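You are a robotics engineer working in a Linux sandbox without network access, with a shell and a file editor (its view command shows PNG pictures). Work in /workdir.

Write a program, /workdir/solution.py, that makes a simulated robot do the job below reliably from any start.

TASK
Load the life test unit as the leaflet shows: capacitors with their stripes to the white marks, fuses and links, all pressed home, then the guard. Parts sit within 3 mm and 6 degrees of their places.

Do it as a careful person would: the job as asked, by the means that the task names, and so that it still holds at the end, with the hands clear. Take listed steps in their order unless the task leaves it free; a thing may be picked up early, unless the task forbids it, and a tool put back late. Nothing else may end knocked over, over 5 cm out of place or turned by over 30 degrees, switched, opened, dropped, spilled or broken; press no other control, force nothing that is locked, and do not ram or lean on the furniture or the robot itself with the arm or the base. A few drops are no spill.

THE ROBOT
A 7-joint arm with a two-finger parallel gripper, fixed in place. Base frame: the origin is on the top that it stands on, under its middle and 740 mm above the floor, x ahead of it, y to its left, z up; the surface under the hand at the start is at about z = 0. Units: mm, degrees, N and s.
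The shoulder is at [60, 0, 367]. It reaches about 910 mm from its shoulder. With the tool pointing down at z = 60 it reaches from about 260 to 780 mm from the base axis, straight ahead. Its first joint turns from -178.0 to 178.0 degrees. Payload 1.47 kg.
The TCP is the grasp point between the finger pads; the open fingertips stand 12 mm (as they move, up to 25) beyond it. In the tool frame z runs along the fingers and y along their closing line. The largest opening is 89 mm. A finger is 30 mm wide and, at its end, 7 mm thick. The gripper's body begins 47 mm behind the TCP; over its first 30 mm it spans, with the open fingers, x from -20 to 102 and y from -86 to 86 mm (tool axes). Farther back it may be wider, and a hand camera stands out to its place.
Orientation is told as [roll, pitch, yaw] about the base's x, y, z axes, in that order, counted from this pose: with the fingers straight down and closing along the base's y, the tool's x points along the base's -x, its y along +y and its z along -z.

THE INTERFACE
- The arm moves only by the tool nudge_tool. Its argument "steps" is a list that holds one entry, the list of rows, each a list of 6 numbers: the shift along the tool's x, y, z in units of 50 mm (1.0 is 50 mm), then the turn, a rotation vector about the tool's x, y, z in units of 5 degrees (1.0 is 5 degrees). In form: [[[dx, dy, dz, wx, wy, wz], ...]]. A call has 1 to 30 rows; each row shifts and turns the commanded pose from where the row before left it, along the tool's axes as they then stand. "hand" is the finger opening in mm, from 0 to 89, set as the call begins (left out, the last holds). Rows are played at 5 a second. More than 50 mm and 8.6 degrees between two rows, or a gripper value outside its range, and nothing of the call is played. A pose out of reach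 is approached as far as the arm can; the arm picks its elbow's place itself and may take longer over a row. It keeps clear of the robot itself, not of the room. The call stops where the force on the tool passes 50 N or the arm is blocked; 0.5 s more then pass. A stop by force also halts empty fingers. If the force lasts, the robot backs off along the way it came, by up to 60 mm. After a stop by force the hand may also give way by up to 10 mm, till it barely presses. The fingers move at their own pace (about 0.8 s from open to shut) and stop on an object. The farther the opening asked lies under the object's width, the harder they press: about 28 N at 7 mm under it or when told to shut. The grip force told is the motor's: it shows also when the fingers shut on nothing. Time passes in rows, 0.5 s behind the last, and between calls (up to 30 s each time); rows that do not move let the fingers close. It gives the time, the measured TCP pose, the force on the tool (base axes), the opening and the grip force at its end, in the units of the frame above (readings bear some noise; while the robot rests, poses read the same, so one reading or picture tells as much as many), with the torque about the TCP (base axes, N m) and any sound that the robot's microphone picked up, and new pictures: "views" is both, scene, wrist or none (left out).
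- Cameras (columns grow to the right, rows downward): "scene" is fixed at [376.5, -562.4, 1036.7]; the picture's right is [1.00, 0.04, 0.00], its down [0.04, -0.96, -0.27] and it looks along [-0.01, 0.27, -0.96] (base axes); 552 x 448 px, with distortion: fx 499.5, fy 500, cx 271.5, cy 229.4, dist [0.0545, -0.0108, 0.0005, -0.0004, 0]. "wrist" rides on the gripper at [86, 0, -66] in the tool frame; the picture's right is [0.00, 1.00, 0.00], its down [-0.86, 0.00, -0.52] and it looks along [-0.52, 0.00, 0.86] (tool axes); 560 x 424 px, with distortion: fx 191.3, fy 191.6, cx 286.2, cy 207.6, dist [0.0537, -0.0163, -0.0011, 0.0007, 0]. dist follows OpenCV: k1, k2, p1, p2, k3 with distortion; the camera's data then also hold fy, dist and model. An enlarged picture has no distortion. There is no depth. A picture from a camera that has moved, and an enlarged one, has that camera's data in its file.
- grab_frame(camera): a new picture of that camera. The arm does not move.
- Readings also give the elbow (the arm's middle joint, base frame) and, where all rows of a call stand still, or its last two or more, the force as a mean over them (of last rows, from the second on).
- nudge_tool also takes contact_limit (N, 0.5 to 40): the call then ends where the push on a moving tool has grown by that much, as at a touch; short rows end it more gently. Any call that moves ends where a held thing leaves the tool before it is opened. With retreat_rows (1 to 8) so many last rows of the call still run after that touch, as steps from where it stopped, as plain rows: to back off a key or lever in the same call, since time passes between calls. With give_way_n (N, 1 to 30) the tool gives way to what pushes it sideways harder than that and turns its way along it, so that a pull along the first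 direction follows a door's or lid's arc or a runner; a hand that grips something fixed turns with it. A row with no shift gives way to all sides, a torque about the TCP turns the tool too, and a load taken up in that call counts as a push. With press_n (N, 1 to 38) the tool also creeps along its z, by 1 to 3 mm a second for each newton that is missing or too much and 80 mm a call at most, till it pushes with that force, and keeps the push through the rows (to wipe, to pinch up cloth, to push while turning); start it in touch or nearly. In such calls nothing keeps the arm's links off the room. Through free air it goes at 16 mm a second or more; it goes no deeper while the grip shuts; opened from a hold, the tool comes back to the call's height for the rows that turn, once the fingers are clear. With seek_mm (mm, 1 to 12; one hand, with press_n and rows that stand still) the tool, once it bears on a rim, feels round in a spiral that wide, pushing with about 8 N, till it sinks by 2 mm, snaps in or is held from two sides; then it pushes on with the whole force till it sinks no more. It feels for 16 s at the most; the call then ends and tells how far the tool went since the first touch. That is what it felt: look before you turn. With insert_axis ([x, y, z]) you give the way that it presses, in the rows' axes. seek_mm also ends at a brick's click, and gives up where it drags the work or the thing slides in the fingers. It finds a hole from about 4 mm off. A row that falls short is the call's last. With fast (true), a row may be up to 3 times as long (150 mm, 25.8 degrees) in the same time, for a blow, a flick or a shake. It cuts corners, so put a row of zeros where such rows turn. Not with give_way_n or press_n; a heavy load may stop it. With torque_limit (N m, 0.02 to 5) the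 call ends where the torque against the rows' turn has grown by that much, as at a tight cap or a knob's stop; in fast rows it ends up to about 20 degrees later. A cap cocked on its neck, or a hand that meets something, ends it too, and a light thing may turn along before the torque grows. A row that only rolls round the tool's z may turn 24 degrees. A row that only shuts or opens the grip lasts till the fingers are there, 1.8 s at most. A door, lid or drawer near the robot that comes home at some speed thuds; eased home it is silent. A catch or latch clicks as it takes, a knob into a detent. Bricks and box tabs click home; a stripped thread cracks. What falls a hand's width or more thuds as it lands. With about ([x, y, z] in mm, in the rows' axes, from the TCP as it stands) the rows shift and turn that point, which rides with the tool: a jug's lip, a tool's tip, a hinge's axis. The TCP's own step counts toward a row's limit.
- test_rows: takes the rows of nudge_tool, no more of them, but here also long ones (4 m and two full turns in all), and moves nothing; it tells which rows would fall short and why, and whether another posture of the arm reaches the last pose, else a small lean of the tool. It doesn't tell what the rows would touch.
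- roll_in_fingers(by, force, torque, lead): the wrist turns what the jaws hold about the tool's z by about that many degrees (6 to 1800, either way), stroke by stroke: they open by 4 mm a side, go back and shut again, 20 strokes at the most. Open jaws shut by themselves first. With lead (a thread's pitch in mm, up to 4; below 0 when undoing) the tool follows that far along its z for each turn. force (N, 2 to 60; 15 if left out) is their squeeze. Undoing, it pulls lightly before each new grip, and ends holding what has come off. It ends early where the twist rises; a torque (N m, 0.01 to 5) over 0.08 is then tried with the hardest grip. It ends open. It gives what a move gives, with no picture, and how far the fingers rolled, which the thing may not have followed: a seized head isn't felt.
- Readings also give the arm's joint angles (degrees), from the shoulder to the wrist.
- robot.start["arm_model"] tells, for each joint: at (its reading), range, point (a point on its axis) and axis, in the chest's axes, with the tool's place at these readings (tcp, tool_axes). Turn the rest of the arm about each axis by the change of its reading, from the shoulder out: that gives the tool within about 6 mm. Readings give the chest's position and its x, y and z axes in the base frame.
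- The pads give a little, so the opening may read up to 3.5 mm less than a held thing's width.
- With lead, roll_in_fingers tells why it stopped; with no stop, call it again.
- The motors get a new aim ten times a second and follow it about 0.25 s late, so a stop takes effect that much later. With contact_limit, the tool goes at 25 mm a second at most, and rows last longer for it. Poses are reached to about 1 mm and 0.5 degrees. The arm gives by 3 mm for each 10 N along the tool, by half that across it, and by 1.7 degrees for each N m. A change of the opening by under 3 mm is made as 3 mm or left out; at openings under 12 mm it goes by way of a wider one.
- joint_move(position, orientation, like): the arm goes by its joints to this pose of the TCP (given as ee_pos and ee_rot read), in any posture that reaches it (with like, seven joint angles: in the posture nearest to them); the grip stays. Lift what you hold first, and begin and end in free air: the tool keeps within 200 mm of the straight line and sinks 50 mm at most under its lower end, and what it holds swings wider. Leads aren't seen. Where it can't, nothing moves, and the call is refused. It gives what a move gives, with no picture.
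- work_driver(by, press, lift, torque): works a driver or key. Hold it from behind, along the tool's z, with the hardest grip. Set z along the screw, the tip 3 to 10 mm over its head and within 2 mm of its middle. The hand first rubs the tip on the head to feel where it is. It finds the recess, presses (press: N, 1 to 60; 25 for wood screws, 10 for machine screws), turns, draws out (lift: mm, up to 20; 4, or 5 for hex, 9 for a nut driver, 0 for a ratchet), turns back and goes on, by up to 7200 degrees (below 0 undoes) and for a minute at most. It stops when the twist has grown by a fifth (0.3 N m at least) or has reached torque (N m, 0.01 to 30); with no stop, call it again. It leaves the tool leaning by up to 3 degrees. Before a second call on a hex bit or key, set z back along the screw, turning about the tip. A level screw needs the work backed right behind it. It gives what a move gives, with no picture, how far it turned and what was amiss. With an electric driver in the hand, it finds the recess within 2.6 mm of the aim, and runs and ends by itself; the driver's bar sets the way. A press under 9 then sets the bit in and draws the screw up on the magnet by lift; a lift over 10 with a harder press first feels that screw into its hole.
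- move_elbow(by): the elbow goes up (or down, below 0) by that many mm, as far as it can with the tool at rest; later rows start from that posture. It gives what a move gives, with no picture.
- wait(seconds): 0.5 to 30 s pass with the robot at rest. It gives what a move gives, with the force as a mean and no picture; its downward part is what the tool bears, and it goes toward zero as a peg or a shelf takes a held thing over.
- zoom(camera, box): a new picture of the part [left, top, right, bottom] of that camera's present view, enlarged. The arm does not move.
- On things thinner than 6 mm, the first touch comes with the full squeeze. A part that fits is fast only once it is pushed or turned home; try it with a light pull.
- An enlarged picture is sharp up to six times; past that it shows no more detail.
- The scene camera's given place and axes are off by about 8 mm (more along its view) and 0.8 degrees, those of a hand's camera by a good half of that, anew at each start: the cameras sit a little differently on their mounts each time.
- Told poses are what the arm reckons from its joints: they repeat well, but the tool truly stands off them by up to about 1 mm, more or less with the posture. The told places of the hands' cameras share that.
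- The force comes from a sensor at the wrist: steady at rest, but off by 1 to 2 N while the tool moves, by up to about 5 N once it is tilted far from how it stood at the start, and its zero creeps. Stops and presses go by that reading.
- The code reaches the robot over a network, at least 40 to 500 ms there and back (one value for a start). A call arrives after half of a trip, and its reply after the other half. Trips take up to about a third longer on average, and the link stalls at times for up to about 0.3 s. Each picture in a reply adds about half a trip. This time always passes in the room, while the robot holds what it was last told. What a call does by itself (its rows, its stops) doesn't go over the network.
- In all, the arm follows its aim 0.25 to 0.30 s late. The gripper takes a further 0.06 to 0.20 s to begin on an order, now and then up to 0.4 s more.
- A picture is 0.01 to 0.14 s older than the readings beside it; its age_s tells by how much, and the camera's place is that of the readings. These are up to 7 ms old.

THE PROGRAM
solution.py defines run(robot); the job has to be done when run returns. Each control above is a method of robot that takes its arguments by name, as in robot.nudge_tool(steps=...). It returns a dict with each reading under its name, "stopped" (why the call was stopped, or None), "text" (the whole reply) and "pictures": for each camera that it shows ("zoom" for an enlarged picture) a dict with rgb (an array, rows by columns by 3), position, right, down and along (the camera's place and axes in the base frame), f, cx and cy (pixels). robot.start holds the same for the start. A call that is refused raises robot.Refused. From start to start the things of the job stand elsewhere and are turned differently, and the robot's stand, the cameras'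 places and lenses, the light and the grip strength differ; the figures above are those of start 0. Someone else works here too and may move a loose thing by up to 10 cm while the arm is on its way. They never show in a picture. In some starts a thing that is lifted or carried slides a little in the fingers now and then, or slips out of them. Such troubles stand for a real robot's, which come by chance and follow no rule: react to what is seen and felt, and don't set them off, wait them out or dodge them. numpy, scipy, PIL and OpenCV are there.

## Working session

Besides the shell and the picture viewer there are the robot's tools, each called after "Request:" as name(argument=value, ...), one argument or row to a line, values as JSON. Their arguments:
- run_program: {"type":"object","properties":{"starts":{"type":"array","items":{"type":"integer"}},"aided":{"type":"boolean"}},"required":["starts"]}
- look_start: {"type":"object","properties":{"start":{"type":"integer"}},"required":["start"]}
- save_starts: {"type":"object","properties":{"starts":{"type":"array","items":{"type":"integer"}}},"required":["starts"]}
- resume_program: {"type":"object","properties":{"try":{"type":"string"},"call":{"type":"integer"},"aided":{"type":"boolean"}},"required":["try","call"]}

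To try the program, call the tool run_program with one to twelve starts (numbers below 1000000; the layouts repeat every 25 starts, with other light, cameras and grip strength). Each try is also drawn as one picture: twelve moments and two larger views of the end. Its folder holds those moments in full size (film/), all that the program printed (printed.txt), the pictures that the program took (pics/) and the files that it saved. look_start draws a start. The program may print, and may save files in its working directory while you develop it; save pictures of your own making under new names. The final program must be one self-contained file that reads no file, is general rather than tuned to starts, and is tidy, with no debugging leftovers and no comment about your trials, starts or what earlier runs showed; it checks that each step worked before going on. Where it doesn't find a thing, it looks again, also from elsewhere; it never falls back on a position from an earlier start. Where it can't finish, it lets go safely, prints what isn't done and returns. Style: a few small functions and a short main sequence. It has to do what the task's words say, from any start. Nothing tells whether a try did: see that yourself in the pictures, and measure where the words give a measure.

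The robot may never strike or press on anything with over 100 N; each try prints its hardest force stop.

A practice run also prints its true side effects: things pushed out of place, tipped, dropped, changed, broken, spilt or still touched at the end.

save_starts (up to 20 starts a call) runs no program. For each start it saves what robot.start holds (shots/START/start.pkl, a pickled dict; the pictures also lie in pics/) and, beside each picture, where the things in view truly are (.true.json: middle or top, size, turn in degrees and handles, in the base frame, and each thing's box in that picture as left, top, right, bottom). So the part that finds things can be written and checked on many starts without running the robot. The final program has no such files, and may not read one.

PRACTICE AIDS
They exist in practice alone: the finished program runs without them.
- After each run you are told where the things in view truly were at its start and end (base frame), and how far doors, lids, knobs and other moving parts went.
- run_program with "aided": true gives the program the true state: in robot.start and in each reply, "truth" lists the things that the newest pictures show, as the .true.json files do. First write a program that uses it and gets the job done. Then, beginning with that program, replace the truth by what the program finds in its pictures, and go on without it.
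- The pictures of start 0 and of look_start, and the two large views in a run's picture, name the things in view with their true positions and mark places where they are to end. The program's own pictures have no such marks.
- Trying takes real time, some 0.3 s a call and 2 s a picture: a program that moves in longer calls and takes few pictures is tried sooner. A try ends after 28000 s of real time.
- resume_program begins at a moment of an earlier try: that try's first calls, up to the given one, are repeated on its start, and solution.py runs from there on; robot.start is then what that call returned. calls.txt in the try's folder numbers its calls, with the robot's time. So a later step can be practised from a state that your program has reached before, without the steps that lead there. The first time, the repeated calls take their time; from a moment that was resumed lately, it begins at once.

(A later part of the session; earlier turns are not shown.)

```bash
cd /workdir; cat src/d_camera.py src/e_bench.py
```

```text
# ---------------------------------------------------------------- cameras

class View:
    """A picture with its camera; `mount` corrects the told place and `gains` the colour cast."""

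    def __init__(self, picture, mount=np.eye(4), gains=1.0):
        axes = np.c_[picture["right"], picture["down"], picture["along"]]
        self.told = pose(Rotation.from_matrix(axes).as_matrix(), picture["position"])
        self.pose = self.told @ mount
        self.rgb = (picture["rgb"] * np.float32(gains)).astype(np.float32)
        self.f, self.centre = picture["f"], np.array([picture["cx"], picture["cy"]])
        self.bend = picture.get("dist", (0.0, 0.0))[:2]
        self.size = np.array(self.rgb.shape[1::-1])

    def depth(self, points):
        return (points - self.pose[:3, 3]) @ self.pose[:3, 2]

    def project(self, points):
        q = (np.asarray(points, float) - self.pose[:3, 3]) @ self.pose[:3, :3]
        u = q[..., :2] / np.maximum(q[..., 2:], 1.0)
        r2 = np.minimum((u * u).sum(-1, keepdims=True), 3.0)
        return u * (1 + self.bend[0] * r2 + self.bend[1] * r2 * r2) * self.f + self.centre

    def at_height(self, pixel, z):
        ray = self.pose[:3, :3] @ np.append((pixel - self.centre) / self.f, 1)
        return self.pose[:3, 3] + ray * (z - self.pose[2, 3]) / ray[2]

    def shows(self, pixels, border=0):
        return ((pixels >= border) & (pixels <= self.size - 1 - border)).all(-1)

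    def plan(self, frame, half, scale, image=None):
        """The picture laid out flat on the frame's x-y plane, with columns along x and rows along y."""
        x, y = (np.arange(-round(h * scale), round(h * scale) + 1) / scale for h in half)
        points = frame[:3, 3] + x[None, :, None] * frame[:3, 0] + y[:, None, None] * frame[:3, 1]
        return sample(self.rgb if image is None else image, self.project(points))


def sample(image, pixels):
    """The image's values at these pixels; zero outside it."""
    count = pixels.size // 2
    places = np.zeros((count // 1000 + 1, 1000, 2), np.float32)
    places.reshape(-1, 2)[:count] = np.clip(pixels.reshape(-1, 2), -9, 9999)
    values = cv2.remap(image, places, None, cv2.INTER_LINEAR)
    return values.reshape((-1,) + image.shape[2:])[:count].reshape(pixels.shape[:-1] + image.shape[2:])


def blur(image, sigma):
    return cv2.GaussianBlur(np.asarray(image, np.float32), (0, 0), float(sigma))


def tints(rgb):
    """Redness and blueness against green, free of the brightness, and the brightness itself."""
    logs = np.log(rgb + 8)
    return logs[..., 0] - logs[..., 1], logs[..., 2] - logs[..., 1], rgb.max(-1)


def shade(rgb, name):
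    """How much each pixel, from 0 to 1, has the colour of this material."""
    red, blue, light = tints(rgb)
    rules = {"pcb": lambda: ramp(red, -0.15, -0.35) * ramp(blue, 0.0, -0.12),
             "wood": lambda: ramp(red - blue, 0.2, 0.35) * ramp(red, 0.45, 0.3) * ramp(blue, -0.9, -0.7) * ramp(red, -0.1, 0),
             "table": lambda: ramp(blue - red, 0.25, 0.5) * ramp(blue, 0.05, 0.2),
             "white": lambda: ramp(np.abs(red - blue), 0.3, 0.15) * ramp(np.abs(red), 0.25, 0.12) * ramp(light, 70, 110),
             "metal": lambda: ramp(np.abs(red - blue), 0.3, 0.12) * ramp(np.abs(red), 0.25, 0.12),
             "gold": lambda: ramp(blue, -0.35, -0.5) * ramp(red, 0.45, 0.33),
             "blue": lambda: (ramp(blue - red, 0, 0.3) * ramp(blue, 0, 0.12) + ramp(blue - red, 0.7, 1.2)) / 2,
             "brown": lambda: ramp(red, 0.19, 0.27) * ramp(red, 0.75, 0.6) * ramp(blue, -0.6, -0.45) * ramp(light, 220, 170),
             "yellow": lambda: ramp(blue, -0.36, -0.55) * ramp(red, 0.38, 0.28),
             "orange": lambda: ramp(red, 0.24, 0.36) * ramp(red, 0.9, 0.75) * ramp(light / 500 - blue, 0.62, 0.76),
             "red": lambda: ramp(red, 0.25, 0.6) * ramp(blue + 0.45 * red, -0.05, 0.1)}
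    return rules[name]() * ramp(light, 15, 30)


class Eye:
    """Takes pictures and knows where the hand must stand for them."""

    def __init__(self, hand):
        self.hand, self.mount, self.gains = hand, np.eye(4), 1.0
        self.lens = View(hand.robot.start["pictures"]["wrist"])
        self.on_tool = inverse(hand.pose) @ self.lens.told

    def scene(self):
        return View(self.hand.call("grab_frame", camera="scene")["pictures"]["scene"])

    def snap(self, point, span):
        """An enlarged wrist picture that shows about `span` mm round the point."""
        self.lens.pose = self.hand.pose @ self.on_tool @ self.mount
        height = np.clip(span * self.lens.f / max(self.lens.depth(point), 30), self.lens.size[1] / 6, self.lens.size[1] / 1.25)
        half = self.lens.size / self.lens.size[1] * height / 2
        middle = np.clip(self.lens.project(point), half, self.lens.size - half)
        box = np.r_[middle - half, middle + half].tolist()
        return View(self.hand.call("zoom", camera="wrist", box=box)["pictures"]["zoom"], self.mount, self.gains)

    def tool_at(self, view):
        """The tool's pose when the picture was taken."""
        return view.told @ inverse(self.on_tool)

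    def stations(self, point, sights, ranges, lifts=(8, 20)):
        """Tool poses that show the point along each line of sight, clear above the fingers, at any roll."""
        poses = []
        for sight in sights:
            side = np.cross(sight, [1, 0.01, 0])
            frame = pose(np.c_[side / norm(side), np.cross(sight, side) / norm(side), sight], point)
            for roll, far, lift in grid(np.arange(0, 360, 30), ranges, lifts):
                poses.append(frame @ shift(z=-far) @ turn("z", roll) @ turn("x", -lift) @ inverse(self.on_tool))
        return np.array(poses)

    def look(self, point, span, sights, ranges, solids, wish=None, screens=None):
        """Picture the point from the handiest clear station where no solid, or else none of the screens, hides it."""
        hand, poses = self.hand, self.stations(point, sights, ranges)
        lenses = (poses @ self.on_tool)[:, :3, 3]
        lines = point + (lenses - point)[:, None] * np.linspace(0.2, 1, 17)[:, None]
        in_sight = clearance(lines, np.zeros(17), (screens or solids) + STAND) > 8
        poses = poses[in_sight & (gap_of(hand.spheres, poses, solids + STAND + CLUTTER) > 24)]
        effort = apart(hand.pose, poses)[1] / 200 + (1 + poses[:, 2, 2]) * 2 + (0 if wish is None else wish(poses))
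        order = np.argsort(effort)
        for batch in np.array_split(order, len(order) // 60 + 1):
            if not len(batch):
                break
            postures, costs = hand.arm.postures(poses[batch], solids, hand.joints)
            for i in np.argsort(costs + effort[batch])[:min(3, np.isfinite(costs).sum())]:
                try:
                    hand.travel(poses[batch[i]], solids + CLUTTER, postures[i])
                except Setback:
                    continue
                hand.rest()
                return self.snap(point, span)
        raise Setback("no place to look from")


def sight(lean, bearing):
    """A line of sight that looks down, `lean` degrees off the vertical, towards the bearing."""
    return (turn("z", bearing) @ turn("y", -lean))[:3, :3] @ -UP


def sights_round(*leans, step=45):
    return [sight(lean, bearing) for lean in leans for bearing in (range(0, 360, step) if lean else [0])]


# ---------------------------------------------------------------- finding the unit, the board and the leaflet

def drawing(half, scale, shapes):
    """A template from (x, y, length, width, value) rectangles; a width of 0 makes a disc."""
    x, y = np.meshgrid(*(np.arange(-round(h * scale), round(h * scale) + 1) / scale for h in half))
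    image = np.zeros(x.shape, np.float32)
    for cx, cy, length, width, value in shapes:
        inset = (np.minimum(length / 2 - np.abs(x - cx), width / 2 - np.abs(y - cy)) if width
                 else length / 2 - np.hypot(x - cx, y - cy))
        image += (value - image) * np.clip(inset * scale + 0.5, 0, 1)
    return image


def peak(scores):
    """The best score and its place, in pixels from the middle."""
    row, column = np.unravel_index(scores.argmax(), scores.shape)
    place = np.array([column, row], float)
    if 0 < row < scores.shape[0] - 1 and 0 < column < scores.shape[1] - 1:
        for axis, (a, b, c) in enumerate([scores[row, column - 1:column + 2], scores[row - 1:row + 2, column]]):
            place[axis] += (a - c) / (2 * min(a - 2 * b + c, -1e-9))
    return scores.max(), place - (np.array(scores.shape[::-1]) - 1) / 2


def mosaic(views, images, frame, half, scale):
    """The mean of the views' images, laid out flat on the frame."""
    cover = sum(view.plan(frame, half, scale, np.ones(image.shape, np.float32)) for view, image in zip(views, images))
    return sum(view.plan(frame, half, scale, image) for view, image in zip(views, images)) / np.maximum(cover, 1)


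def search_plan(views, layers, half, scale, guess, radius, yaws):
    """Where on the bench the (material, height, shapes) layers fit best; returns a score up to 1 and the frame."""
    smooth = [blur(view.rgb, max(0.5, 0.4 * view.f / max(view.depth(guess[:3, 3]), 200) / scale)) for view in views]
    prepared = [([shade(rgb, name) for rgb in smooth], z, drawing(half, scale, shapes)) for name, z, shapes in layers]
    full = sum(np.maximum(template, 0).sum() for _, _, template in prepared)
    best = (-np.inf, guess)
    for yaw in yaws:
        frame = guess @ turn("z", yaw)
        scores = sum(cv2.matchTemplate(mosaic(views, masks, frame @ shift(z=z), np.add(half, radius), scale),
                                       template, cv2.TM_CCORR) for masks, z, template in prepared)
        score, place = peak(scores / full)
        if score > best[0]:
            best = (score, frame @ shift(*place / scale))
    return best


def search_unit(view, guess, radius, yaws=np.arange(0, 360, 6)):
    pcb = [(0, 0, 270, 240, -1), (0, 0, 228, 198, 1)] + [(s.x, s.y, 37, 18, -1) for s in SOCKETS[6:]]
    layers = [("pcb", PCB_TOP, pcb)] + [(s.kind.colour, s.z, [(s.x, s.y, 36, 17, 10)]) for s in SOCKETS[6:9]]
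    _, frame = search_plan([view], layers, (135, 120), 0.2, guess, radius, yaws)
    return search_plan([view], layers, (135, 120), 0.7, frame, 12, np.arange(-5, 5.1, 1))


def search_kit(views, guess, radius=220, yaws=np.arange(0, 360, 3)):
    outline = [(0, 0, 760, 380, -1), (0, 0, 700, 320, 1), (0, 0, 330, 320, 0.3), (243, 85, 200, 130, 0)]
    holders = [(x, y, d, 0, 6) for x, y, d in RINGS] + [(*slot, 6) for slot in SLOTS]
    layers = [("wood", BOARD_TOP, outline), ("table", 0, [(0, 0, 760, 380, 1), (0, 0, 700, 320, -1)]),
              ("white", 22, holders)]
    _, frame = search_plan(views, layers, (380, 190), 0.15, guess, radius, yaws)
    return search_plan(views, layers, (380, 190), 0.5, frame, 15, np.arange(-3, 3.1, 0.5))


Landmark = namedtuple("Landmark", "point half shapes channels")
GREY, BLUENESS, PALENESS = (0.33, 0.33, 0.33), (0, 0, 1), (-1, 0, 1)


def socket_landmarks(socket):
    """The socket's holes, and the white mark if it has one."""
    kind, x, y, z = socket
    if kind.family == "capacitor":
        holes = [shape for dy in (-5, 5) for shape in [(0, dy, 4.4, 0, 1), (0, dy, 2.6, 0, -1)]]
        return [Landmark((x, y, z), (4, 9), holes, GREY),
                Landmark((x, y - kind.size[0] / 2 - 3.2, COLLAR_TOP), (8, 3.5), [(0, 0, 10.6, 3.2, 1)], GREY)]
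    if kind.family == "fuse":
        return [Landmark((x, y, z), (16, 5), [(dx, 0, 10.9, 3.7, 1) for dx in (-8, 8)], PALENESS)]
    holes = [shape for dx in (-9.5, 9.5) for shape in [(dx, 0, 6.8, 0, 1), (dx, 0, 5, 0, 0)]]
    return [Landmark((x, y, z), (15, 5), holes, BLUENESS)]


def holder_landmarks():
    return ([Landmark((x, y, RING_TOP), (11.5, 11.5), [(0, 0, d, 0, 1), (0, 0, 16, 0, 0)], BLUENESS) for x, y, d in RINGS]
            + [Landmark((x, y, SLOT_TOP), (16, b / 2 - 1), [(0, 0, a, b, 1), (0, 0, 26, b - 10, 0)], BLUENESS)
               for x, y, a, b in SLOTS])


def spot(view, frame, landmarks, radius, scale=5):
    """The landmarks that show within `radius` of their places, and their pixels."""
    points, pixels = [], []
    for point, half, shapes, channels in landmarks:
        patch = frame @ shift(*point)
        if not view.shows(view.project(apply(patch, grid([-half[0], half[0]], [-half[1], half[1]], [0]))), 3).all():
            continue
        grey = view.plan(patch, np.add(half, radius), scale) @ np.float32(channels)
        score, place = peak(cv2.matchTemplate(grey, blur(drawing(half, scale, shapes), 0.3 * scale), cv2.TM_CCOEFF_NORMED))
        if score > 0.62 and np.abs(place).max() < radius * scale - 1:
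            points.append(point)
            pixels.append(view.project(apply(patch, [(*place / scale, 0)])[0]))
    return np.reshape(points, (-1, 3)), np.reshape(pixels, (-1, 2))


def align(views, frame, landmarks, radii, least=4):
    """Move a frame on the bench till its landmarks fall on what the views show."""
    for radius in radii:
        found = [(view, *spot(view, frame, landmarks, radius)) for view in views]
        points = np.concatenate([p for _, p, _ in found])
        if len(points) < least:
            raise Setback("too few landmarks are in sight")
        seen = np.array([view.at_height(u, p[2]) for view, ps, us in found for p, u in zip(ps, us)])
        fit = least_squares(lambda v: np.r_[(apply(frame @ flat(*v), points) - seen)[:, :2].ravel(), 0.2 * v[2]],
                            np.zeros(3), loss="soft_l1", f_scale=0.3)
        frame = frame @ flat(*fit.x)
    if (norm(fit.fun[:-1].reshape(-1, 2)) < 1.2).sum() < least:
        raise Setback("the landmarks do not agree")
    return frame


def calibrate(views, unit):
    """From several views of the unit: the wrist camera's true seat on the hand, and the unit's frame."""
    landmarks = [mark for socket in SOCKETS for mark in socket_landmarks(socket)]
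    frames = [search_unit(view, unit, 40, np.arange(-6, 7, 3))[1] for view in views]
    state = np.zeros(12)

    def unpack(v):
        return twist(v[:6]), unit @ twist(v[6:])

    def errors(v):
        mount, frame = unpack(v)
        rows = [v * [0.08, 0.08, 0.08, 0.4, 0.4, 0.4, 0, 0, 1, 1, 1, 0]]
        for view, (points, pixels) in zip(views, found):
            view.pose = view.told @ mount
            rows.append((view.project(apply(frame, points)) - pixels).ravel())
        return np.concatenate(rows)

    for radius in (4, 2.5, 1.5):
        found = [spot(view, frame, landmarks, radius) for view, frame in zip(views, frames)]
        state = least_squares(errors, state, loss="soft_l1", f_scale=0.5).x
        misfit = np.abs(errors(state)[12:])
        frames = [unpack(state)[1]] * len(views)
    if sum(len(points) >= 6 for points, _ in found) < 3 or np.median(misfit) > 0.8:
        raise Setback("the wrist camera could not be calibrated on the unit")
    marks = apply(frames[0], [socket_landmarks(socket)[1].point for socket in SOCKETS[:6]])
    white = np.concatenate([sample(view.rgb, view.project(marks)) for view in views])
    white = white[white.min(1) > 60]
    return *unpack(state), np.median(white[:, 1:2] / white, 0)


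def search_leaflet(views, kit):
    """The leaflet stands behind the board; its pale sheet is matched in its own leaning plane."""
    width, height = LEAFLET_SIZE
    masks = [2 * shade(blur(view.rgb, 1.5), "white") - shade(view.rgb, "table") for view in views]
    rim = np.linspace(-1, 1, 15)
    edge = np.array([(width / 2 * s, 0, 0, 0, 0, 1) for s in np.r_[rim, rim]]
                    + [(width / 2 * side, 0, height * 0.3 * (1 + s), -side, 0, 0) for s in rim for side in (-1, 1)])

    def scores(states, band):
        sheets = kit @ flat(*states.T) @ turn("x", -LEAFLET_LEAN)
        inner, outer = (apply(sheets, edge[:, :3] + sign * band * edge[:, 3:]) for sign in (1, -1))
        total = 0
        for view, mask in zip(views, masks):
            a, b = view.project(inner), view.project(outer)
            total = total + ((sample(mask, a) - sample(mask, b)) * (view.shows(a) & view.shows(b))).mean(1)
        return total / len(views)

    states = grid(np.arange(-260, 261, 14), np.arange(170, 361, 7), np.arange(-24, 25, 3))
    for band, spread in ((9, 0), (6, 4), (4, 2), (3, 1)):
        states = states + RANDOM.normal(size=states.shape) * [1.5, 1, 0.3] * spread
        score = scores(states, band)
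        states = np.repeat(states[np.argsort(-score)[:15]], 40, 0)
    return score.max(), kit @ flat(*states[0])


def silhouettes(view, solids, margin=0.0):
    """An image that is 1 where these solids stand in the view."""
    image = np.zeros(view.rgb.shape[:2], np.float32)
    for solid in solids:
        corners = np.vstack([circle(1, z) for z in (-1, 1)]) if solid.round else grid(*[np.linspace(-1, 1, 7)] * 3)
        points = apply(solid.pose, corners * (solid.half + margin))
        points = points[view.depth(points) > 30]
        if len(points) > 3:
            cv2.fillConvexPoly(image, cv2.convexHull(view.project(points).round().astype(np.int32)), 1.0)
    return image


def part_mask(view, kind, kit):
    """The pixels of this kind's colour; off the board a blue one has to be bluer than the table, and not in shade."""
    smooth = blur(view.rgb, 0.8)
    mask = shade(smooth, kind.colour)
    if kind is not BLUE:
        return mask
    board, (red, blue, light) = silhouettes(view, kit_solids(kit)[:1], -2), tints(smooth)
    table = (mask > 0.4) * (1 - board)
    usual_tint, usual_light = (blur(image * table, 25) / (blur(table, 25) + 1e-3) for image in (blue - red, light))
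    return np.where(board > 0, ramp(mask, 0.2, 0.6), ramp(blue - red - usual_tint, 0.08, 0.3) * ramp(light - usual_light, -60, -30))


def likeness(views, masks, kind, frame, half, scale):
    """How much each place on the frame's plane looks like a lone part; `masks` holds its colour and what is not left out."""
    size = {"capacitor": kind.size[0] + 2, "guard": 26}.get(kind.family, 22)
    core, rim = drawing((40, 40), scale, [(0, 0, size, 0, 1)]), drawing((40, 40), scale, [(0, 0, 78, 0, 1), (0, 0, 56, 0, 0)])
    total = cover = best = 0
    for view, (colour, shown) in zip(views, masks):
        mask, seen = (view.plan(frame, half, scale, image) for image in (colour * shown, shown))
        inner, outer, known, round_known = (cv2.filter2D(image, -1, kernel / kernel.sum(), borderType=cv2.BORDER_CONSTANT)
                                            for image in (mask, seen) for kernel in (core, rim))
        score = inner - outer / np.maximum(round_known, 0.3) * known
        if kind is LINK:
            gold = blur(view.plan(frame, half, scale, shade(view.rgb, "gold") * shown), 2)
            score *= 0.6 + 0.6 * ramp(cv2.dilate(gold, np.ones((21, 21))), 0.02, 0.12)
        total, cover, best = total + score, cover + known, np.maximum(best, score)
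    return blur((total / np.maximum(cover, 1) + best) / 2, 1)


def spot_parts(views, kind, kit, heights, others):
    """Places near the board, at one of these heights, that look like a part of this kind, best first; `others` are left out."""
    frame, half, scale = kit @ shift(y=40), (520, 300), 0.5
    masks = [(part_mask(view, kind, kit), 1 - silhouettes(view, others, 1.5)) for view in views]
    layers = np.array([likeness(views, masks, kind, frame @ shift(z=z), half, scale) * 0.94 ** i for i, z in enumerate(heights)])
    scores, tops = layers.max(0), np.array(heights)[layers.argmax(0)]
    rows, columns = np.nonzero((scores == cv2.dilate(scores, np.ones((13, 13)))) & (scores > 0.08))
    places = apply(frame, np.c_[columns / scale - half[0], rows / scale - half[1], tops[rows, columns]])
    scores = scores[rows, columns] * (1 - 0.6 * ramp(distance(kit_solids(kit)[0], places * [1, 1, 0]), 30, 60))
    return places[np.argsort(-scores)]
```

```bash
cd /workdir; cat src/f_fit.py src/g_plan.py
```

```text
# ---------------------------------------------------------------- fitting a part's pose to pictures

# Rows of skin: point, normal times area, material. Rows of edges: point, length along it, the two normals.
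Shape = namedtuple("Shape", "skin edges")
BODY, STRIPE, LID, PIN = range(4)


def edge_rows(a, b, first, second):
    count = int(norm(b - a) / 3.5) + 1
    return [np.r_[a + (b - a) * (i + 0.5) / count, (b - a) / count, first, second] for i in range(count)]


def convex_piece(corners, spacing):
    """Points spread over the hull of these corners, and the hull's edges."""
    hull = ConvexHull(corners)
    normals, (a, b, c) = hull.equations[:, :3], np.swapaxes(corners[hull.simplices], 0, 1)
    count = int(hull.area / spacing ** 2)
    face = np.searchsorted(np.cumsum(norm(np.cross(b - a, c - a)) / 2), (np.arange(count) + 0.5) * hull.area / count)
    u, v = np.sort(np.arange(1, count + 1)[:, None] * [0.7548777, 0.5698403] % 1, 1).T[..., None]
    skin = np.c_[a[face] * u + b[face] * (v - u) + c[face] * (1 - v), normals[face] * hull.area / count]
    edges = []
    for i, (triangle, neighbours) in enumerate(zip(hull.simplices, hull.neighbors)):
        for k, j in enumerate(neighbours):
            start, end = corners[np.delete(triangle, k)]
            if i < j and normals[i] @ normals[j] < 0.9999 and norm(end - start) > 1.9:
                edges += edge_rows(start, end, normals[i], normals[j])
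    return skin, np.array(edges).reshape(-1, 12)


def capacitor_markings(radius, top):
    """The borders of the stripe, of the bare lid and of the white tab on it."""
    rows = []
    for a, b in zip(circle(radius + 0.1, 1.5 - top, [-21, 21]), circle(radius + 0.1, top - 1.5, [-21, 21])):
        rows += edge_rows(a, b, a * [1, 1, 0] / radius, np.zeros(3))
    lid = circle(0.74 * radius, top + 0.1, np.arange(30, 331, 15))
    tab = np.array([(-4, 5.5 - radius), (-4, 1 - radius), (4, 1 - radius), (4, 5.5 - radius), (-4, 5.5 - radius)])
    for path in (lid, np.c_[tab, np.full(5, top + 0.4)]):
        for a, b in zip(path, path[1:]):
            rows += edge_rows(a, b, UP, np.zeros(3))
    return np.array(rows)


@cache
def shape_of(kind):
    half, bevel, signs = np.array(kind.size) / 2, kind.bevel, grid([-1, 1], [-1, 1], [-1, 1])
    low, tip = -half[2], -half[2] - kind.pin_length
    if kind.family == "capacitor":
        corners = [circle(half[0] - a, side * (half[2] - b)) for a, b in ((0, bevel), (bevel, 0)) for side in (-1, 1)]
        pins = [np.vstack([circle(0.9, z, np.arange(0, 360, 60)) for z in (low, tip)]) + [0, y, 0] for y in (-5, 5)]
    else:
        spokes = grid([0, 1], [0, 1], [0, 1])[1:]
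        corners = [sign * (half - bevel + bevel * spokes / norm(spokes)[:, None]) for sign in signs]
        pins = {"fuse": [grid([x - 4.1, x + 4.1], [-0.5, 0.5], [low, tip]) for x in (-8, 8)], "guard": [],
                "link": [np.vstack([circle(2, z, np.arange(0, 360, 45)) for z in (low, tip + 1)]) + [x, 0, 0]
                         for x in (-9.5, 9.5)]}[kind.family]
    pieces = [convex_piece(np.vstack(corners), np.sqrt(half[0] * half[2]) / 4)] + [convex_piece(pin, 3.2) for pin in pins]
    skin, edges = (np.vstack(rows) for rows in zip(*pieces))
    x, y, z = skin[:, :3].T
    material = np.where(z < low - 0.01, PIN, BODY)
    if kind.family == "capacitor":
        material[(z > half[2] - 0.01) & (np.hypot(x, y) < 0.74 * half[0])] = LID
        material[(y < 5 - half[0]) & (np.abs(x) < 0.34 * half[0]) & (z > low + bevel)] = STRIPE
        edges = np.vstack([edges, capacitor_markings(half[0], half[2])])
    return Shape(np.c_[skin, material], edges)


def unhidden(kind, points, eyes):
    """False for those points of the pins that lie behind the body."""
    half = np.array(kind.size) / 2
    under, above = -half[2] - points[:, 2], eyes[:, 2] - points[:, 2]
    crossing = points[:, :2] + (eyes - points)[:, :2] * (under / np.maximum(above, 1e-6))[:, None]
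    inside = norm(crossing) < half[0] if kind.family == "capacitor" else (np.abs(crossing) < half[:2]).all(1)
    return (under < 0.01) | ~inside


def carry(poses, points):
    """Carry each point by a pose of its own."""
    return np.einsum("nij,nj->ni", poses[:, :3, :3], points) + poses[:, :3, 3]


class Evidence:
    """What one view tells about a part of this kind: its colours and its edges."""

    def __init__(self, view, kind, place):
        self.view, self.kind, self.shape = copy(view), kind, shape_of(kind)
        self.scale = view.f / view.depth(place)
        smooth = blur(view.rgb, max(0.7, 0.2 * self.scale))
        red, blue, light = tints(smooth)
        self.body, white = shade(smooth, kind.colour), shade(smooth, "white")
        pin = shade(smooth, "gold" if kind is LINK else "metal")
        self.materials = np.dstack([2 * self.body - 1, 1.5 * white - self.body - 0.5, 0.3 - 1.3 * self.body,
                                    1.5 * pin - self.body - 0.3])
        if kind.family == "fuse":
            self.materials[..., BODY] = np.maximum(self.materials[..., BODY], ramp(light, 235, 248) - 1.05)
        self.tones = np.dstack([red, blue, 0.6 * np.log(light + 8)])
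        dx, dy = (cv2.Sobel(self.tones, -1, *order, scale=self.scale / 8) for order in ((1, 0), (0, 1)))
        xx, xy, yy = (dx * dx).sum(2), (dx * dy).sum(2), (dy * dy).sum(2)
        grain = np.dstack([xx - yy, 2 * xy]) / (xx + yy + 0.02)[..., None]
        self.grains = {width: blur(grain, width * self.scale) * np.hypot(1, 1.6 * width) for width in (1.2, 0.4)}

    def outline(self, poses):
        """The edges that show for each pose: its index, the points, their pixels and the edges' run in pixels."""
        edges, eyes = self.shape.edges, apply(inverse(poses), [self.view.pose[:3, 3]])[:, 0]
        first, second = (eyes @ n.T > (edges[:, :3] * n).sum(1) for n in (edges[:, 6:9], edges[:, 9:]))
        which, row = np.nonzero(first != second)
        keep = unhidden(self.kind, edges[row, :3], eyes[which])
        which, edges = which[keep], edges[row[keep]]
        pixels = self.view.project(carry(poses[which], edges[:, :3]))
        return which, edges[:, :3], pixels, self.view.project(carry(poses[which], edges[:, :3] + edges[:, 3:6])) - pixels

    def score(self, poses, width):
        skin, eyes = self.shape.skin, apply(inverse(poses), [self.view.pose[:3, 3]])[:, 0]
        areas = (eyes @ skin[:, 3:6].T - (skin[:, :3] * skin[:, 3:6]).sum(1)) / norm(eyes)[:, None]
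        which, row = np.nonzero(areas > 0)
        values = sample(self.materials, self.view.project(carry(poses[which], skin[row, :3])))
        values = values[np.arange(len(row)), skin[row, 6].astype(int)] * unhidden(self.kind, skin[row, :3], eyes[which])
        facing = areas[which, row] / norm(skin[:, 3:6])[row]
        region = np.bincount(which, values * areas[which, row] * np.where(values < 0, ramp(facing, 0, 0.45), 1), len(poses))
        which, _, pixels, run = self.outline(poses)
        double = np.c_[run[:, 1] ** 2 - run[:, 0] ** 2, -2 * run[:, 0] * run[:, 1]] / (norm(run) + 1e-6)[:, None]
        along = (sample(self.grains[width], pixels) * double).sum(1) / self.scale
        return region + 4 * np.bincount(which, along - 0.25 * norm(run) / self.scale, len(poses))

    def misses(self, T, reach):
        """For each edge point its place, image normal, the way (mm) to the edge found within reach, and weights."""
        _, points, pixels, run = self.outline(T[None])
        normals = run[:, ::-1] * [1, -1] / (norm(run) + 1e-6)[:, None]
        steps = np.arange(-reach - 0.2, reach + 0.21, 0.1)
        lines = pixels[:, None] + normals[:, None] * steps[:, None] * self.scale
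        tones = sum(sample(self.tones, lines + run[:, None] * s) for s in (-0.25, 0, 0.25)) / 3
        slope = norm(tones[:, 4:] - tones[:, :-4]) / 0.4
        crest = np.c_[np.zeros(len(slope), bool), (slope[:, 1:-1] >= slope[:, :-2]) & (slope[:, 1:-1] > slope[:, 2:])]
        best = (np.sqrt(slope[:, :-1]) * crest * np.exp(-0.5 * (steps[2:-3] / reach) ** 2)).argmax(1)
        a, b, c = (slope[np.arange(len(best)), np.maximum(best + k, 0)] for k in (-1, 0, 1))
        way = steps[2 + best] + 0.05 * (a - c) / np.minimum(a - 2 * b + c, -1e-6)
        lengths = norm(run) / self.scale * self.view.shows(pixels, 3)
        return points, normals, way, lengths, ramp(b, 0.04, 0.15) * (best > 0)


def climb(score, poses, spreads, width, brood=14):
    """Improve each pose by random steps of shrinking size; returns the poses and scores, best first."""
    for spread in spreads:
        steps = RANDOM.normal(size=(len(poses), brood, 6)) * spread * np.array([1, 1, 1, 4, 4, 4])
        steps[:, 0] = 0
        steps[:, 1::2] *= 0.4
        young = poses[:, None] @ twist(steps)
        scores = score(young.reshape(-1, 4, 4), width).reshape(len(poses), brood)
        poses = young[np.arange(len(poses)), scores.argmax(1)]
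    return poses[np.argsort(-scores.max(1))], np.sort(scores.max(1))[::-1]


def likenesses(kind):
    """The turns that leave a part's body looking nearly the same."""
    if kind.family == "capacitor":
        return (turn("y", [0, 180])[:, None] @ turn("z", np.arange(0, 360, 15))).reshape(-1, 4, 4)
    return turn("y", [0, 90, 180, 270])


def polish(evidences, T, prior=None):
    """Draw the pose onto the edges; also tells for each view the share of the outline that has an edge under it.

    Views may slide a little against each other, as the arm's told poses are not exact.
    `prior` maps poses to further residuals, each scaled so that 1 counts like an edge point 1 mm off.
    """
    probes, count = twist(np.vstack([np.zeros(6), 0.01 * np.eye(6)])), len(evidences)
    slides = np.zeros(2 * count)
    for reach in (1.8, 1.6, 1.2, 0.8, 0.8, 0.6, 0.6):
        rows, support = [], []
        for evidence, own in zip(evidences, np.eye(count)):
            points, normals, way, lengths, strength = evidence.misses(T, reach)
            moved = (evidence.view.project(apply(T @ probes, points)) * normals).sum(2) / evidence.scale
            weights = np.sqrt(lengths / 3 * strength / (1 + (way / reach * 3) ** 2))
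            rows.append(np.c_[100 * (moved[1:] - moved[0]).T, np.kron(own, normals), way] * weights[:, None])
            support.append((lengths * strength * (np.abs(way) < 0.4)).sum() / max(lengths.sum(), 60))
        if prior:
            extra = prior(T @ probes)
            rows.append(np.c_[100 * (extra[1:] - extra[0]).T, np.zeros((len(extra[0]), 2 * count)), -extra[0]])
        stiffness = np.r_[[0.1] * 3, [0.03] * 3, [0.8 if count > 1 else 100] * 2 * count]
        rows = np.vstack(rows + [np.c_[np.diag(stiffness), -stiffness * np.r_[np.zeros(6), slides]]])
        step = np.linalg.lstsq(rows[:, :-1], rows[:, -1], rcond=None)[0]
        T, slides = T @ twist(step[:6]), slides + step[6:]
        for evidence, slide in zip(evidences, step[6:].reshape(-1, 2)):
            evidence.view.centre = evidence.view.centre + slide * evidence.scale
    return T, np.array(support)


Fit = namedtuple("Fit", "pose support colour margin")


def colour_share(evidence, T):
    """How much of the body that faces the camera has the part's colour."""
    skin = evidence.shape.skin
    eye = apply(inverse(T), [evidence.view.pose[:3, 3]])
    areas = np.maximum(((eye - skin[:, :3]) * skin[:, 3:6]).sum(1), 0) * (skin[:, 6] == BODY)
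    return np.average(sample(evidence.body, evidence.view.project(apply(T, skin[:, :3]))), weights=areas)


def fit_part(views, kind, place, radius):
    """A part in any attitude near this place; `margin` is the lead over the reversed pose.

    The guard is sought upright, and only with three views or more also tilted.
    """
    evidences = [Evidence(view, kind, place) for view in views]

    def score(poses, width):
        tipped = np.maximum((1 if len(views) < 3 else 0.5) - poses[:, 2, 2] ** 2, 0) * (kind is GUARD)
        return sum(evidence.score(poses, width) for evidence in evidences) - 1e4 * tipped

    offsets = grid(*[np.arange(-radius, radius + 1, 2.0)] * 2, np.arange(-20, 21, 2.0))
    mass = sum(sample(blur(e.body, 7 * e.scale), e.view.project(place + offsets)) for e in evidences)
    middle = place + offsets[(mass / len(views) - 0.15 * (norm(offsets) / radius) ** 2).argmax()]
    poses = pose(Rotation.random(1200, RANDOM).as_matrix(), middle + 2.5 * RANDOM.normal(size=(1200, 3)))
    poses, _ = climb(score, poses[np.argsort(-score(poses, 1.2))[:30]], np.geomspace(3.5, 1.2, 9), 1.2)
    for count, width, spreads in ((8, 1.2, np.geomspace(1.5, 0.5, 7)), (4, 0.4, np.geomspace(0.8, 0.25, 7))):
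        twins = poses[:count, None] @ likenesses(kind)
        scores = score(twins.reshape(-1, 4, 4), width).reshape(count, 2, -1)
        twins = twins.reshape(count, 2, -1, 4, 4)[np.arange(count)[:, None], [0, 1], scores.argmax(2)]
        poses, scores = climb(score, twins.reshape(-1, 4, 4), spreads, width)
    reverse = scores[poses[:, :3, 2] @ poses[0, :3, 2] < 0.5]
    T, support = polish(evidences, poses[0])
    return Fit(T, support, np.array([colour_share(e, T) for e in evidences]), scores[0] - reverse.max(initial=-999))


def refit(view, kind, T, prior, spread):
    """Follow a known part in one view. It is taken to be about where it was, unless another pose fits clearly better.

    `prior(poses, trust)` gives residuals that hold what one view can't tell.
    """
    evidence = Evidence(view, kind, T[:3, 3])

    def score(poses, width):
        return evidence.score(poses, width) - 25 * (prior(poses, 0.2) ** 2).sum(1)

    stayed, (support,) = polish([evidence], T, lambda poses: prior(poses, 1))
    if support < 0.85:
        poses, _ = climb(score, np.repeat(T[None], 12, 0), np.geomspace(spread, 0.6, 10), 1.2)
        poses, _ = climb(score, poses[:4], np.geomspace(0.6, 0.2, 5), 0.4)
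        moved, (better,) = polish([evidence], poses[0], lambda poses: prior(poses, 0.2))
        if better > support + 0.1:
            stayed, support = moved, better
    return Fit(stayed, support, colour_share(evidence, stayed), 0)


# ---------------------------------------------------------------- choosing grips

Grips = namedtuple("Grips", "pose width cost firm")
Goals = namedtuple("Goals", "pose cost most_lean")
Move = namedtuple("Move", "grip width opening firm way_in goal way_out postures cost")
HOVER, LEAD_IN, PECKS = 45.0, 5.5, 40


@cache
def square_grips(kind):
    """Tool poses in the part's frame, with the width held and a cost that grows as the pads' hold shrinks."""
    width, depth, height = kind.size
    if kind.family == "capacitor":
        sides = [(turn("z", a), width, (2.5, height / 2 - 1), 0) for a in range(0, 360, 15)]
    else:
        sides = ([(turn("z", a), depth, (width / 2 - 1, height / 2 - 1), 0) for a in (0, 180)]
                 + [(turn("z", a), width, (depth / 2 - 1, height / 2 - 1), 2 * (kind is GUARD)) for a in (90, 270)]
                 + [(shift(z=-kind.pin_length / 2) @ turn("x", a), height + kind.pin_length, (10, 1.5), 5) for a in (90, 270)])
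    step = 15 if kind.family == "capacitor" else 7.5
    lean, aside, reach = grid(np.arange(0, 360, step), np.arange(-20, 21, 4), np.arange(-10, 15, step / 4)).T
    poses, widths, costs = [], [], []
    for side, held, patch, extra in sides:
        tools = turn("y", lean) @ pose(DOWN) @ shift(aside, 0, reach - fingertip(held))
        face = grid(np.linspace(-0.85, 0.85, 7) * patch[0], [0], np.linspace(-0.92, 0.92, 13) * patch[1])
        x, _, z = np.moveaxis(apply(inverse(tools), face), -1, 0)
        on = (np.abs(x) < 15) & (z < fingertip(held) - 0.5) & (z > -5)
        count = np.maximum(on.sum(1), 1)
        spread = np.sqrt(12 * sum((v * v * on).sum(1) / count - ((v * on).sum(1) / count) ** 2 for v in (x, z)) + 1e-6)
        good = (spread > 8) & (on.mean(1) > 0.17)
        if kind is GUARD:
            good &= gap_of(hand_spheres(held), side @ tools, part_solids(kind, np.eye(4))[1:]) > 2.5
        poses.append(side @ tools[good])
        widths.append(np.full(good.sum(), held))
        costs.append((extra + 2 * (1 - on.mean(1)) ** 2 + 3 * ramp(spread, 17, 8) + np.abs(aside) / 25)[good])
    return Grips(*map(np.concatenate, (poses, widths, costs)), True)


def levelling(kind, T):
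    """The turn about a leaning capacitor's axis that brings its x axis uppermost."""
    return np.degrees(np.arctan2(T[2, 1], T[2, 0])) if kind.family == "capacitor" and abs(T[2, 2]) < 0.98 else 0


def firm_grips(part):
    grips = square_grips(part.kind)
    return grips._replace(pose=turn("z", levelling(part.kind, part.pose)) @ grips.pose)


def pinches(part):
    """Grips on any two spots that face each other: good enough to carry the part, as it lies, out of a tight place."""
    shape = shape_of(part.kind)
    points = np.vstack([shape.skin[:, :3], shape.edges[:, :3]])
    on_pin = points[:, 2] < -part.kind.size[2] / 2 - 0.1
    yaw, lean, roll = grid(np.arange(0, 360, 10), np.arange(-45, 46, 15), [-15, 0, 15]).T
    tools = inverse(pose(part.pose[:3, :3])) @ turn("z", yaw) @ turn("y", lean) @ turn("x", roll) @ pose(DOWN)
    x, y, z = np.moveaxis(apply(inverse(tools), points).astype(np.float32), -1, 0)
    poses, widths, costs = [], [], []
    for aside, reach in grid(np.arange(-28, 29, 4), np.arange(-11, 11, 2.5)):
        inset = np.minimum(15 - np.abs(x - aside), reach - z)
        outer, spots, good = [], [], True
        for side in (y, -y):
            outer.append(np.where(inset > -1, side, -99).max(1))
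            near = np.exp(np.where(inset > 2, 2 * (side - outer[-1][:, None]), -60))
            good &= near.max(1) > 0.1
            spots.append(near @ np.c_[points, on_pin] / near.sum(1, keepdims=True))
        width, line = outer[0] + outer[1], (spots[0] - spots[1])[:, :3]
        skew = np.degrees(np.arccos(np.clip((line * tools[:, :3, 1]).sum(1) / (norm(line) + 1e-6), -1, 1)))
        good &= (skew < 27) & (width > 6)
        poses.append((tools @ shift(aside, (outer[0] - outer[1]) / 2, reach - fingertip(np.maximum(width, 0))))[good])
        widths.append(width[good].round())
        costs.append((3 + skew / 12 + norm((spots[0] + spots[1])[:, :3]) / 16 + 1.5 * (spots[0] + spots[1])[:, 3])[good])
    return Grips(*map(np.concatenate, (poses, widths, costs)), False)


def lean_of(tools):
    return np.degrees(np.arccos(np.clip(-tools[..., 2, 2], -1, 1)))


def strain(tools):
    """A rough cost of tool poses for the arm, from the lean and from where the wrist must be."""
    wrist = apply(tools, [(0, 0, -260)])[..., 0, :] - [60, 0, 367]
    return ((lean_of(tools) / 55) ** 2 + 4 * ramp(norm(wrist), 560, 760)
            + 4 * ramp(norm(wrist[..., :2]), 300, 120) + 100 * (norm(wrist) > 800))


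def hand_gaps(tools, widths, slack, solids, sweep=True):
    """The gap round the hand at each pose; its body has to keep 5 mm more than the fingers."""
    gaps = np.zeros(len(tools))
    for width in np.unique(widths):
        fingers = finger_spheres(width + slack, width if sweep else None)
        gaps[widths == width] = gap_of(np.vstack([fingers, PALM + [0, 0, 0, 5]]), tools[widths == width], solids)
    return gaps


def doubts(tools, widths, slack, misses):
    """A cost for tool poses close to the robot's own stand, or like those that have missed before."""
    cost = 4 * ramp(hand_gaps(tools, widths, slack, STAND), 16, 5)
    for miss in misses:
        far, angle = apart(miss, tools)
        cost += 2.5 * ramp(far / 15 + angle / 30, 1.8, 0)
    return cost


def ways_back(tools, widths, slack, solids):
    """For each pose the better way to back off, upwards between the fingers or along the tool, and its gap."""
    along, across = -tools[:, :3, 2], tools[:, :3, 1]
    upwards = UP - across * across[:, 2:]
    ways = np.stack([upwards / norm(upwards)[:, None], along])
    gaps = np.array([np.min([hand_gaps(pose(p=way * far) @ tools, widths, slack, solids, False) - 0.05 * far
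                             for far in (7, 16, 28, HOVER)], 0) for way in ways])
    best = (gaps[1] > gaps[0] + 2) & (gaps[0] < 3)
    return ways[best.astype(int), np.arange(len(tools))], gaps[best.astype(int), np.arange(len(tools))]


def plan_move(hand, grips, start, goals, floor, solids, misses):
    """The best way found to take a part from its pose to one of the goals with one grip, or None."""
    arm, (goals, goal_costs, most_lean) = hand.arm, goals
    picks = start @ grips.pose
    tips, tilts = apply(grips.pose, grid([-16, 16], [0], [24.5])), np.unique(goals[:, 2].round(3), axis=0).T
    above_board = (tips @ tilts[:3] + tilts[3]).min(1) > floor[-1].pose[2, 3] + floor[-1].half[2] + 0.5
    upright = -grips.pose[:, :3, 2] @ tilts[:3] > np.cos(np.radians(most_lean + 0.5))
    usable = np.flatnonzero((above_board & upright).any(1) & (lean_of(picks) < 70) & (np.abs(picks[:, 2, 1]) < 0.6)
                            & ((tips @ start[2, :3]).min(1) + start[2, 3] > -1.5))
    usable = usable[hand_gaps(picks[usable], grips.width[usable], 5, floor) > 0.9]
    for slack in (10, 5):
        gaps = hand_gaps(picks[usable], grips.width[usable], slack, solids)
        free = usable[gaps > 0.5]
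        costs = grips.cost[free] + strain(picks[free]) + 2 * ramp(gaps[gaps > 0.5], 4, 0) + 2 * np.abs(picks[free, 2, 1])
        costs += doubts(picks[free], grips.width[free], slack, misses)
        keep = np.argsort(costs + RANDOM.random(len(costs)))[:60000 // len(goals)]
        free, costs = free[keep], costs[keep]
        puts = goals[None] @ grips.pose[free, None]
        totals = costs[:, None] + goal_costs + strain(puts) + 100 * (lean_of(puts) > most_lean + 0.5)
        order = np.argsort((totals + RANDOM.random(totals.shape)).ravel())[:(totals < 100).sum()]
        for batch in np.array_split(order, len(order) // 400 + 1)[:12]:
            i, j = np.unravel_index(batch, totals.shape)
            gaps = hand_gaps(puts[i, j], grips.width[free[i]], 6, floor + solids)
            total = totals[i, j] + 2 * ramp(gaps, 4, 0) + doubts(puts[i, j], grips.width[free[i]], 6, misses)
            best = np.flatnonzero(gaps > 1)
            best = best[np.argsort(total[best] + RANDOM.random(len(best)))[:40]]
            i, j, total = free[i[best]], j[best], total[best]
            if not len(best):
                continue
            ends = [picks[i], goals[j] @ grips.pose[i]]
            (way_in, gap_in), (way_out, gap_out) = (ways_back(tools, grips.width[i], room, floor + solids)
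                                                    for tools, room in zip(ends, (slack, 6)))
            postures, q = [], hand.joints
            for tools, way in zip(ends, (way_in, way_out)):
                q, cost = arm.postures(tools, floor + solids, q)
                q, arrived = arm.solve(pose(p=way * HOVER) @ tools, q, 12)
                total = total + cost / 2 + np.where(arrived, 0, np.inf)
                postures.append(q)
            total[np.minimum(gap_in, gap_out) < 0] = np.inf
            k = total.argmin()
            if np.isfinite(total[k]):
                width = grips.width[i[k]]
                return Move(grips.pose[i[k]], width, width + slack, grips.firm, way_in[k], goals[j[k]], way_out[k],
                            [q[k] for q in postures], total[k] + (slack < 10))
    return None
```

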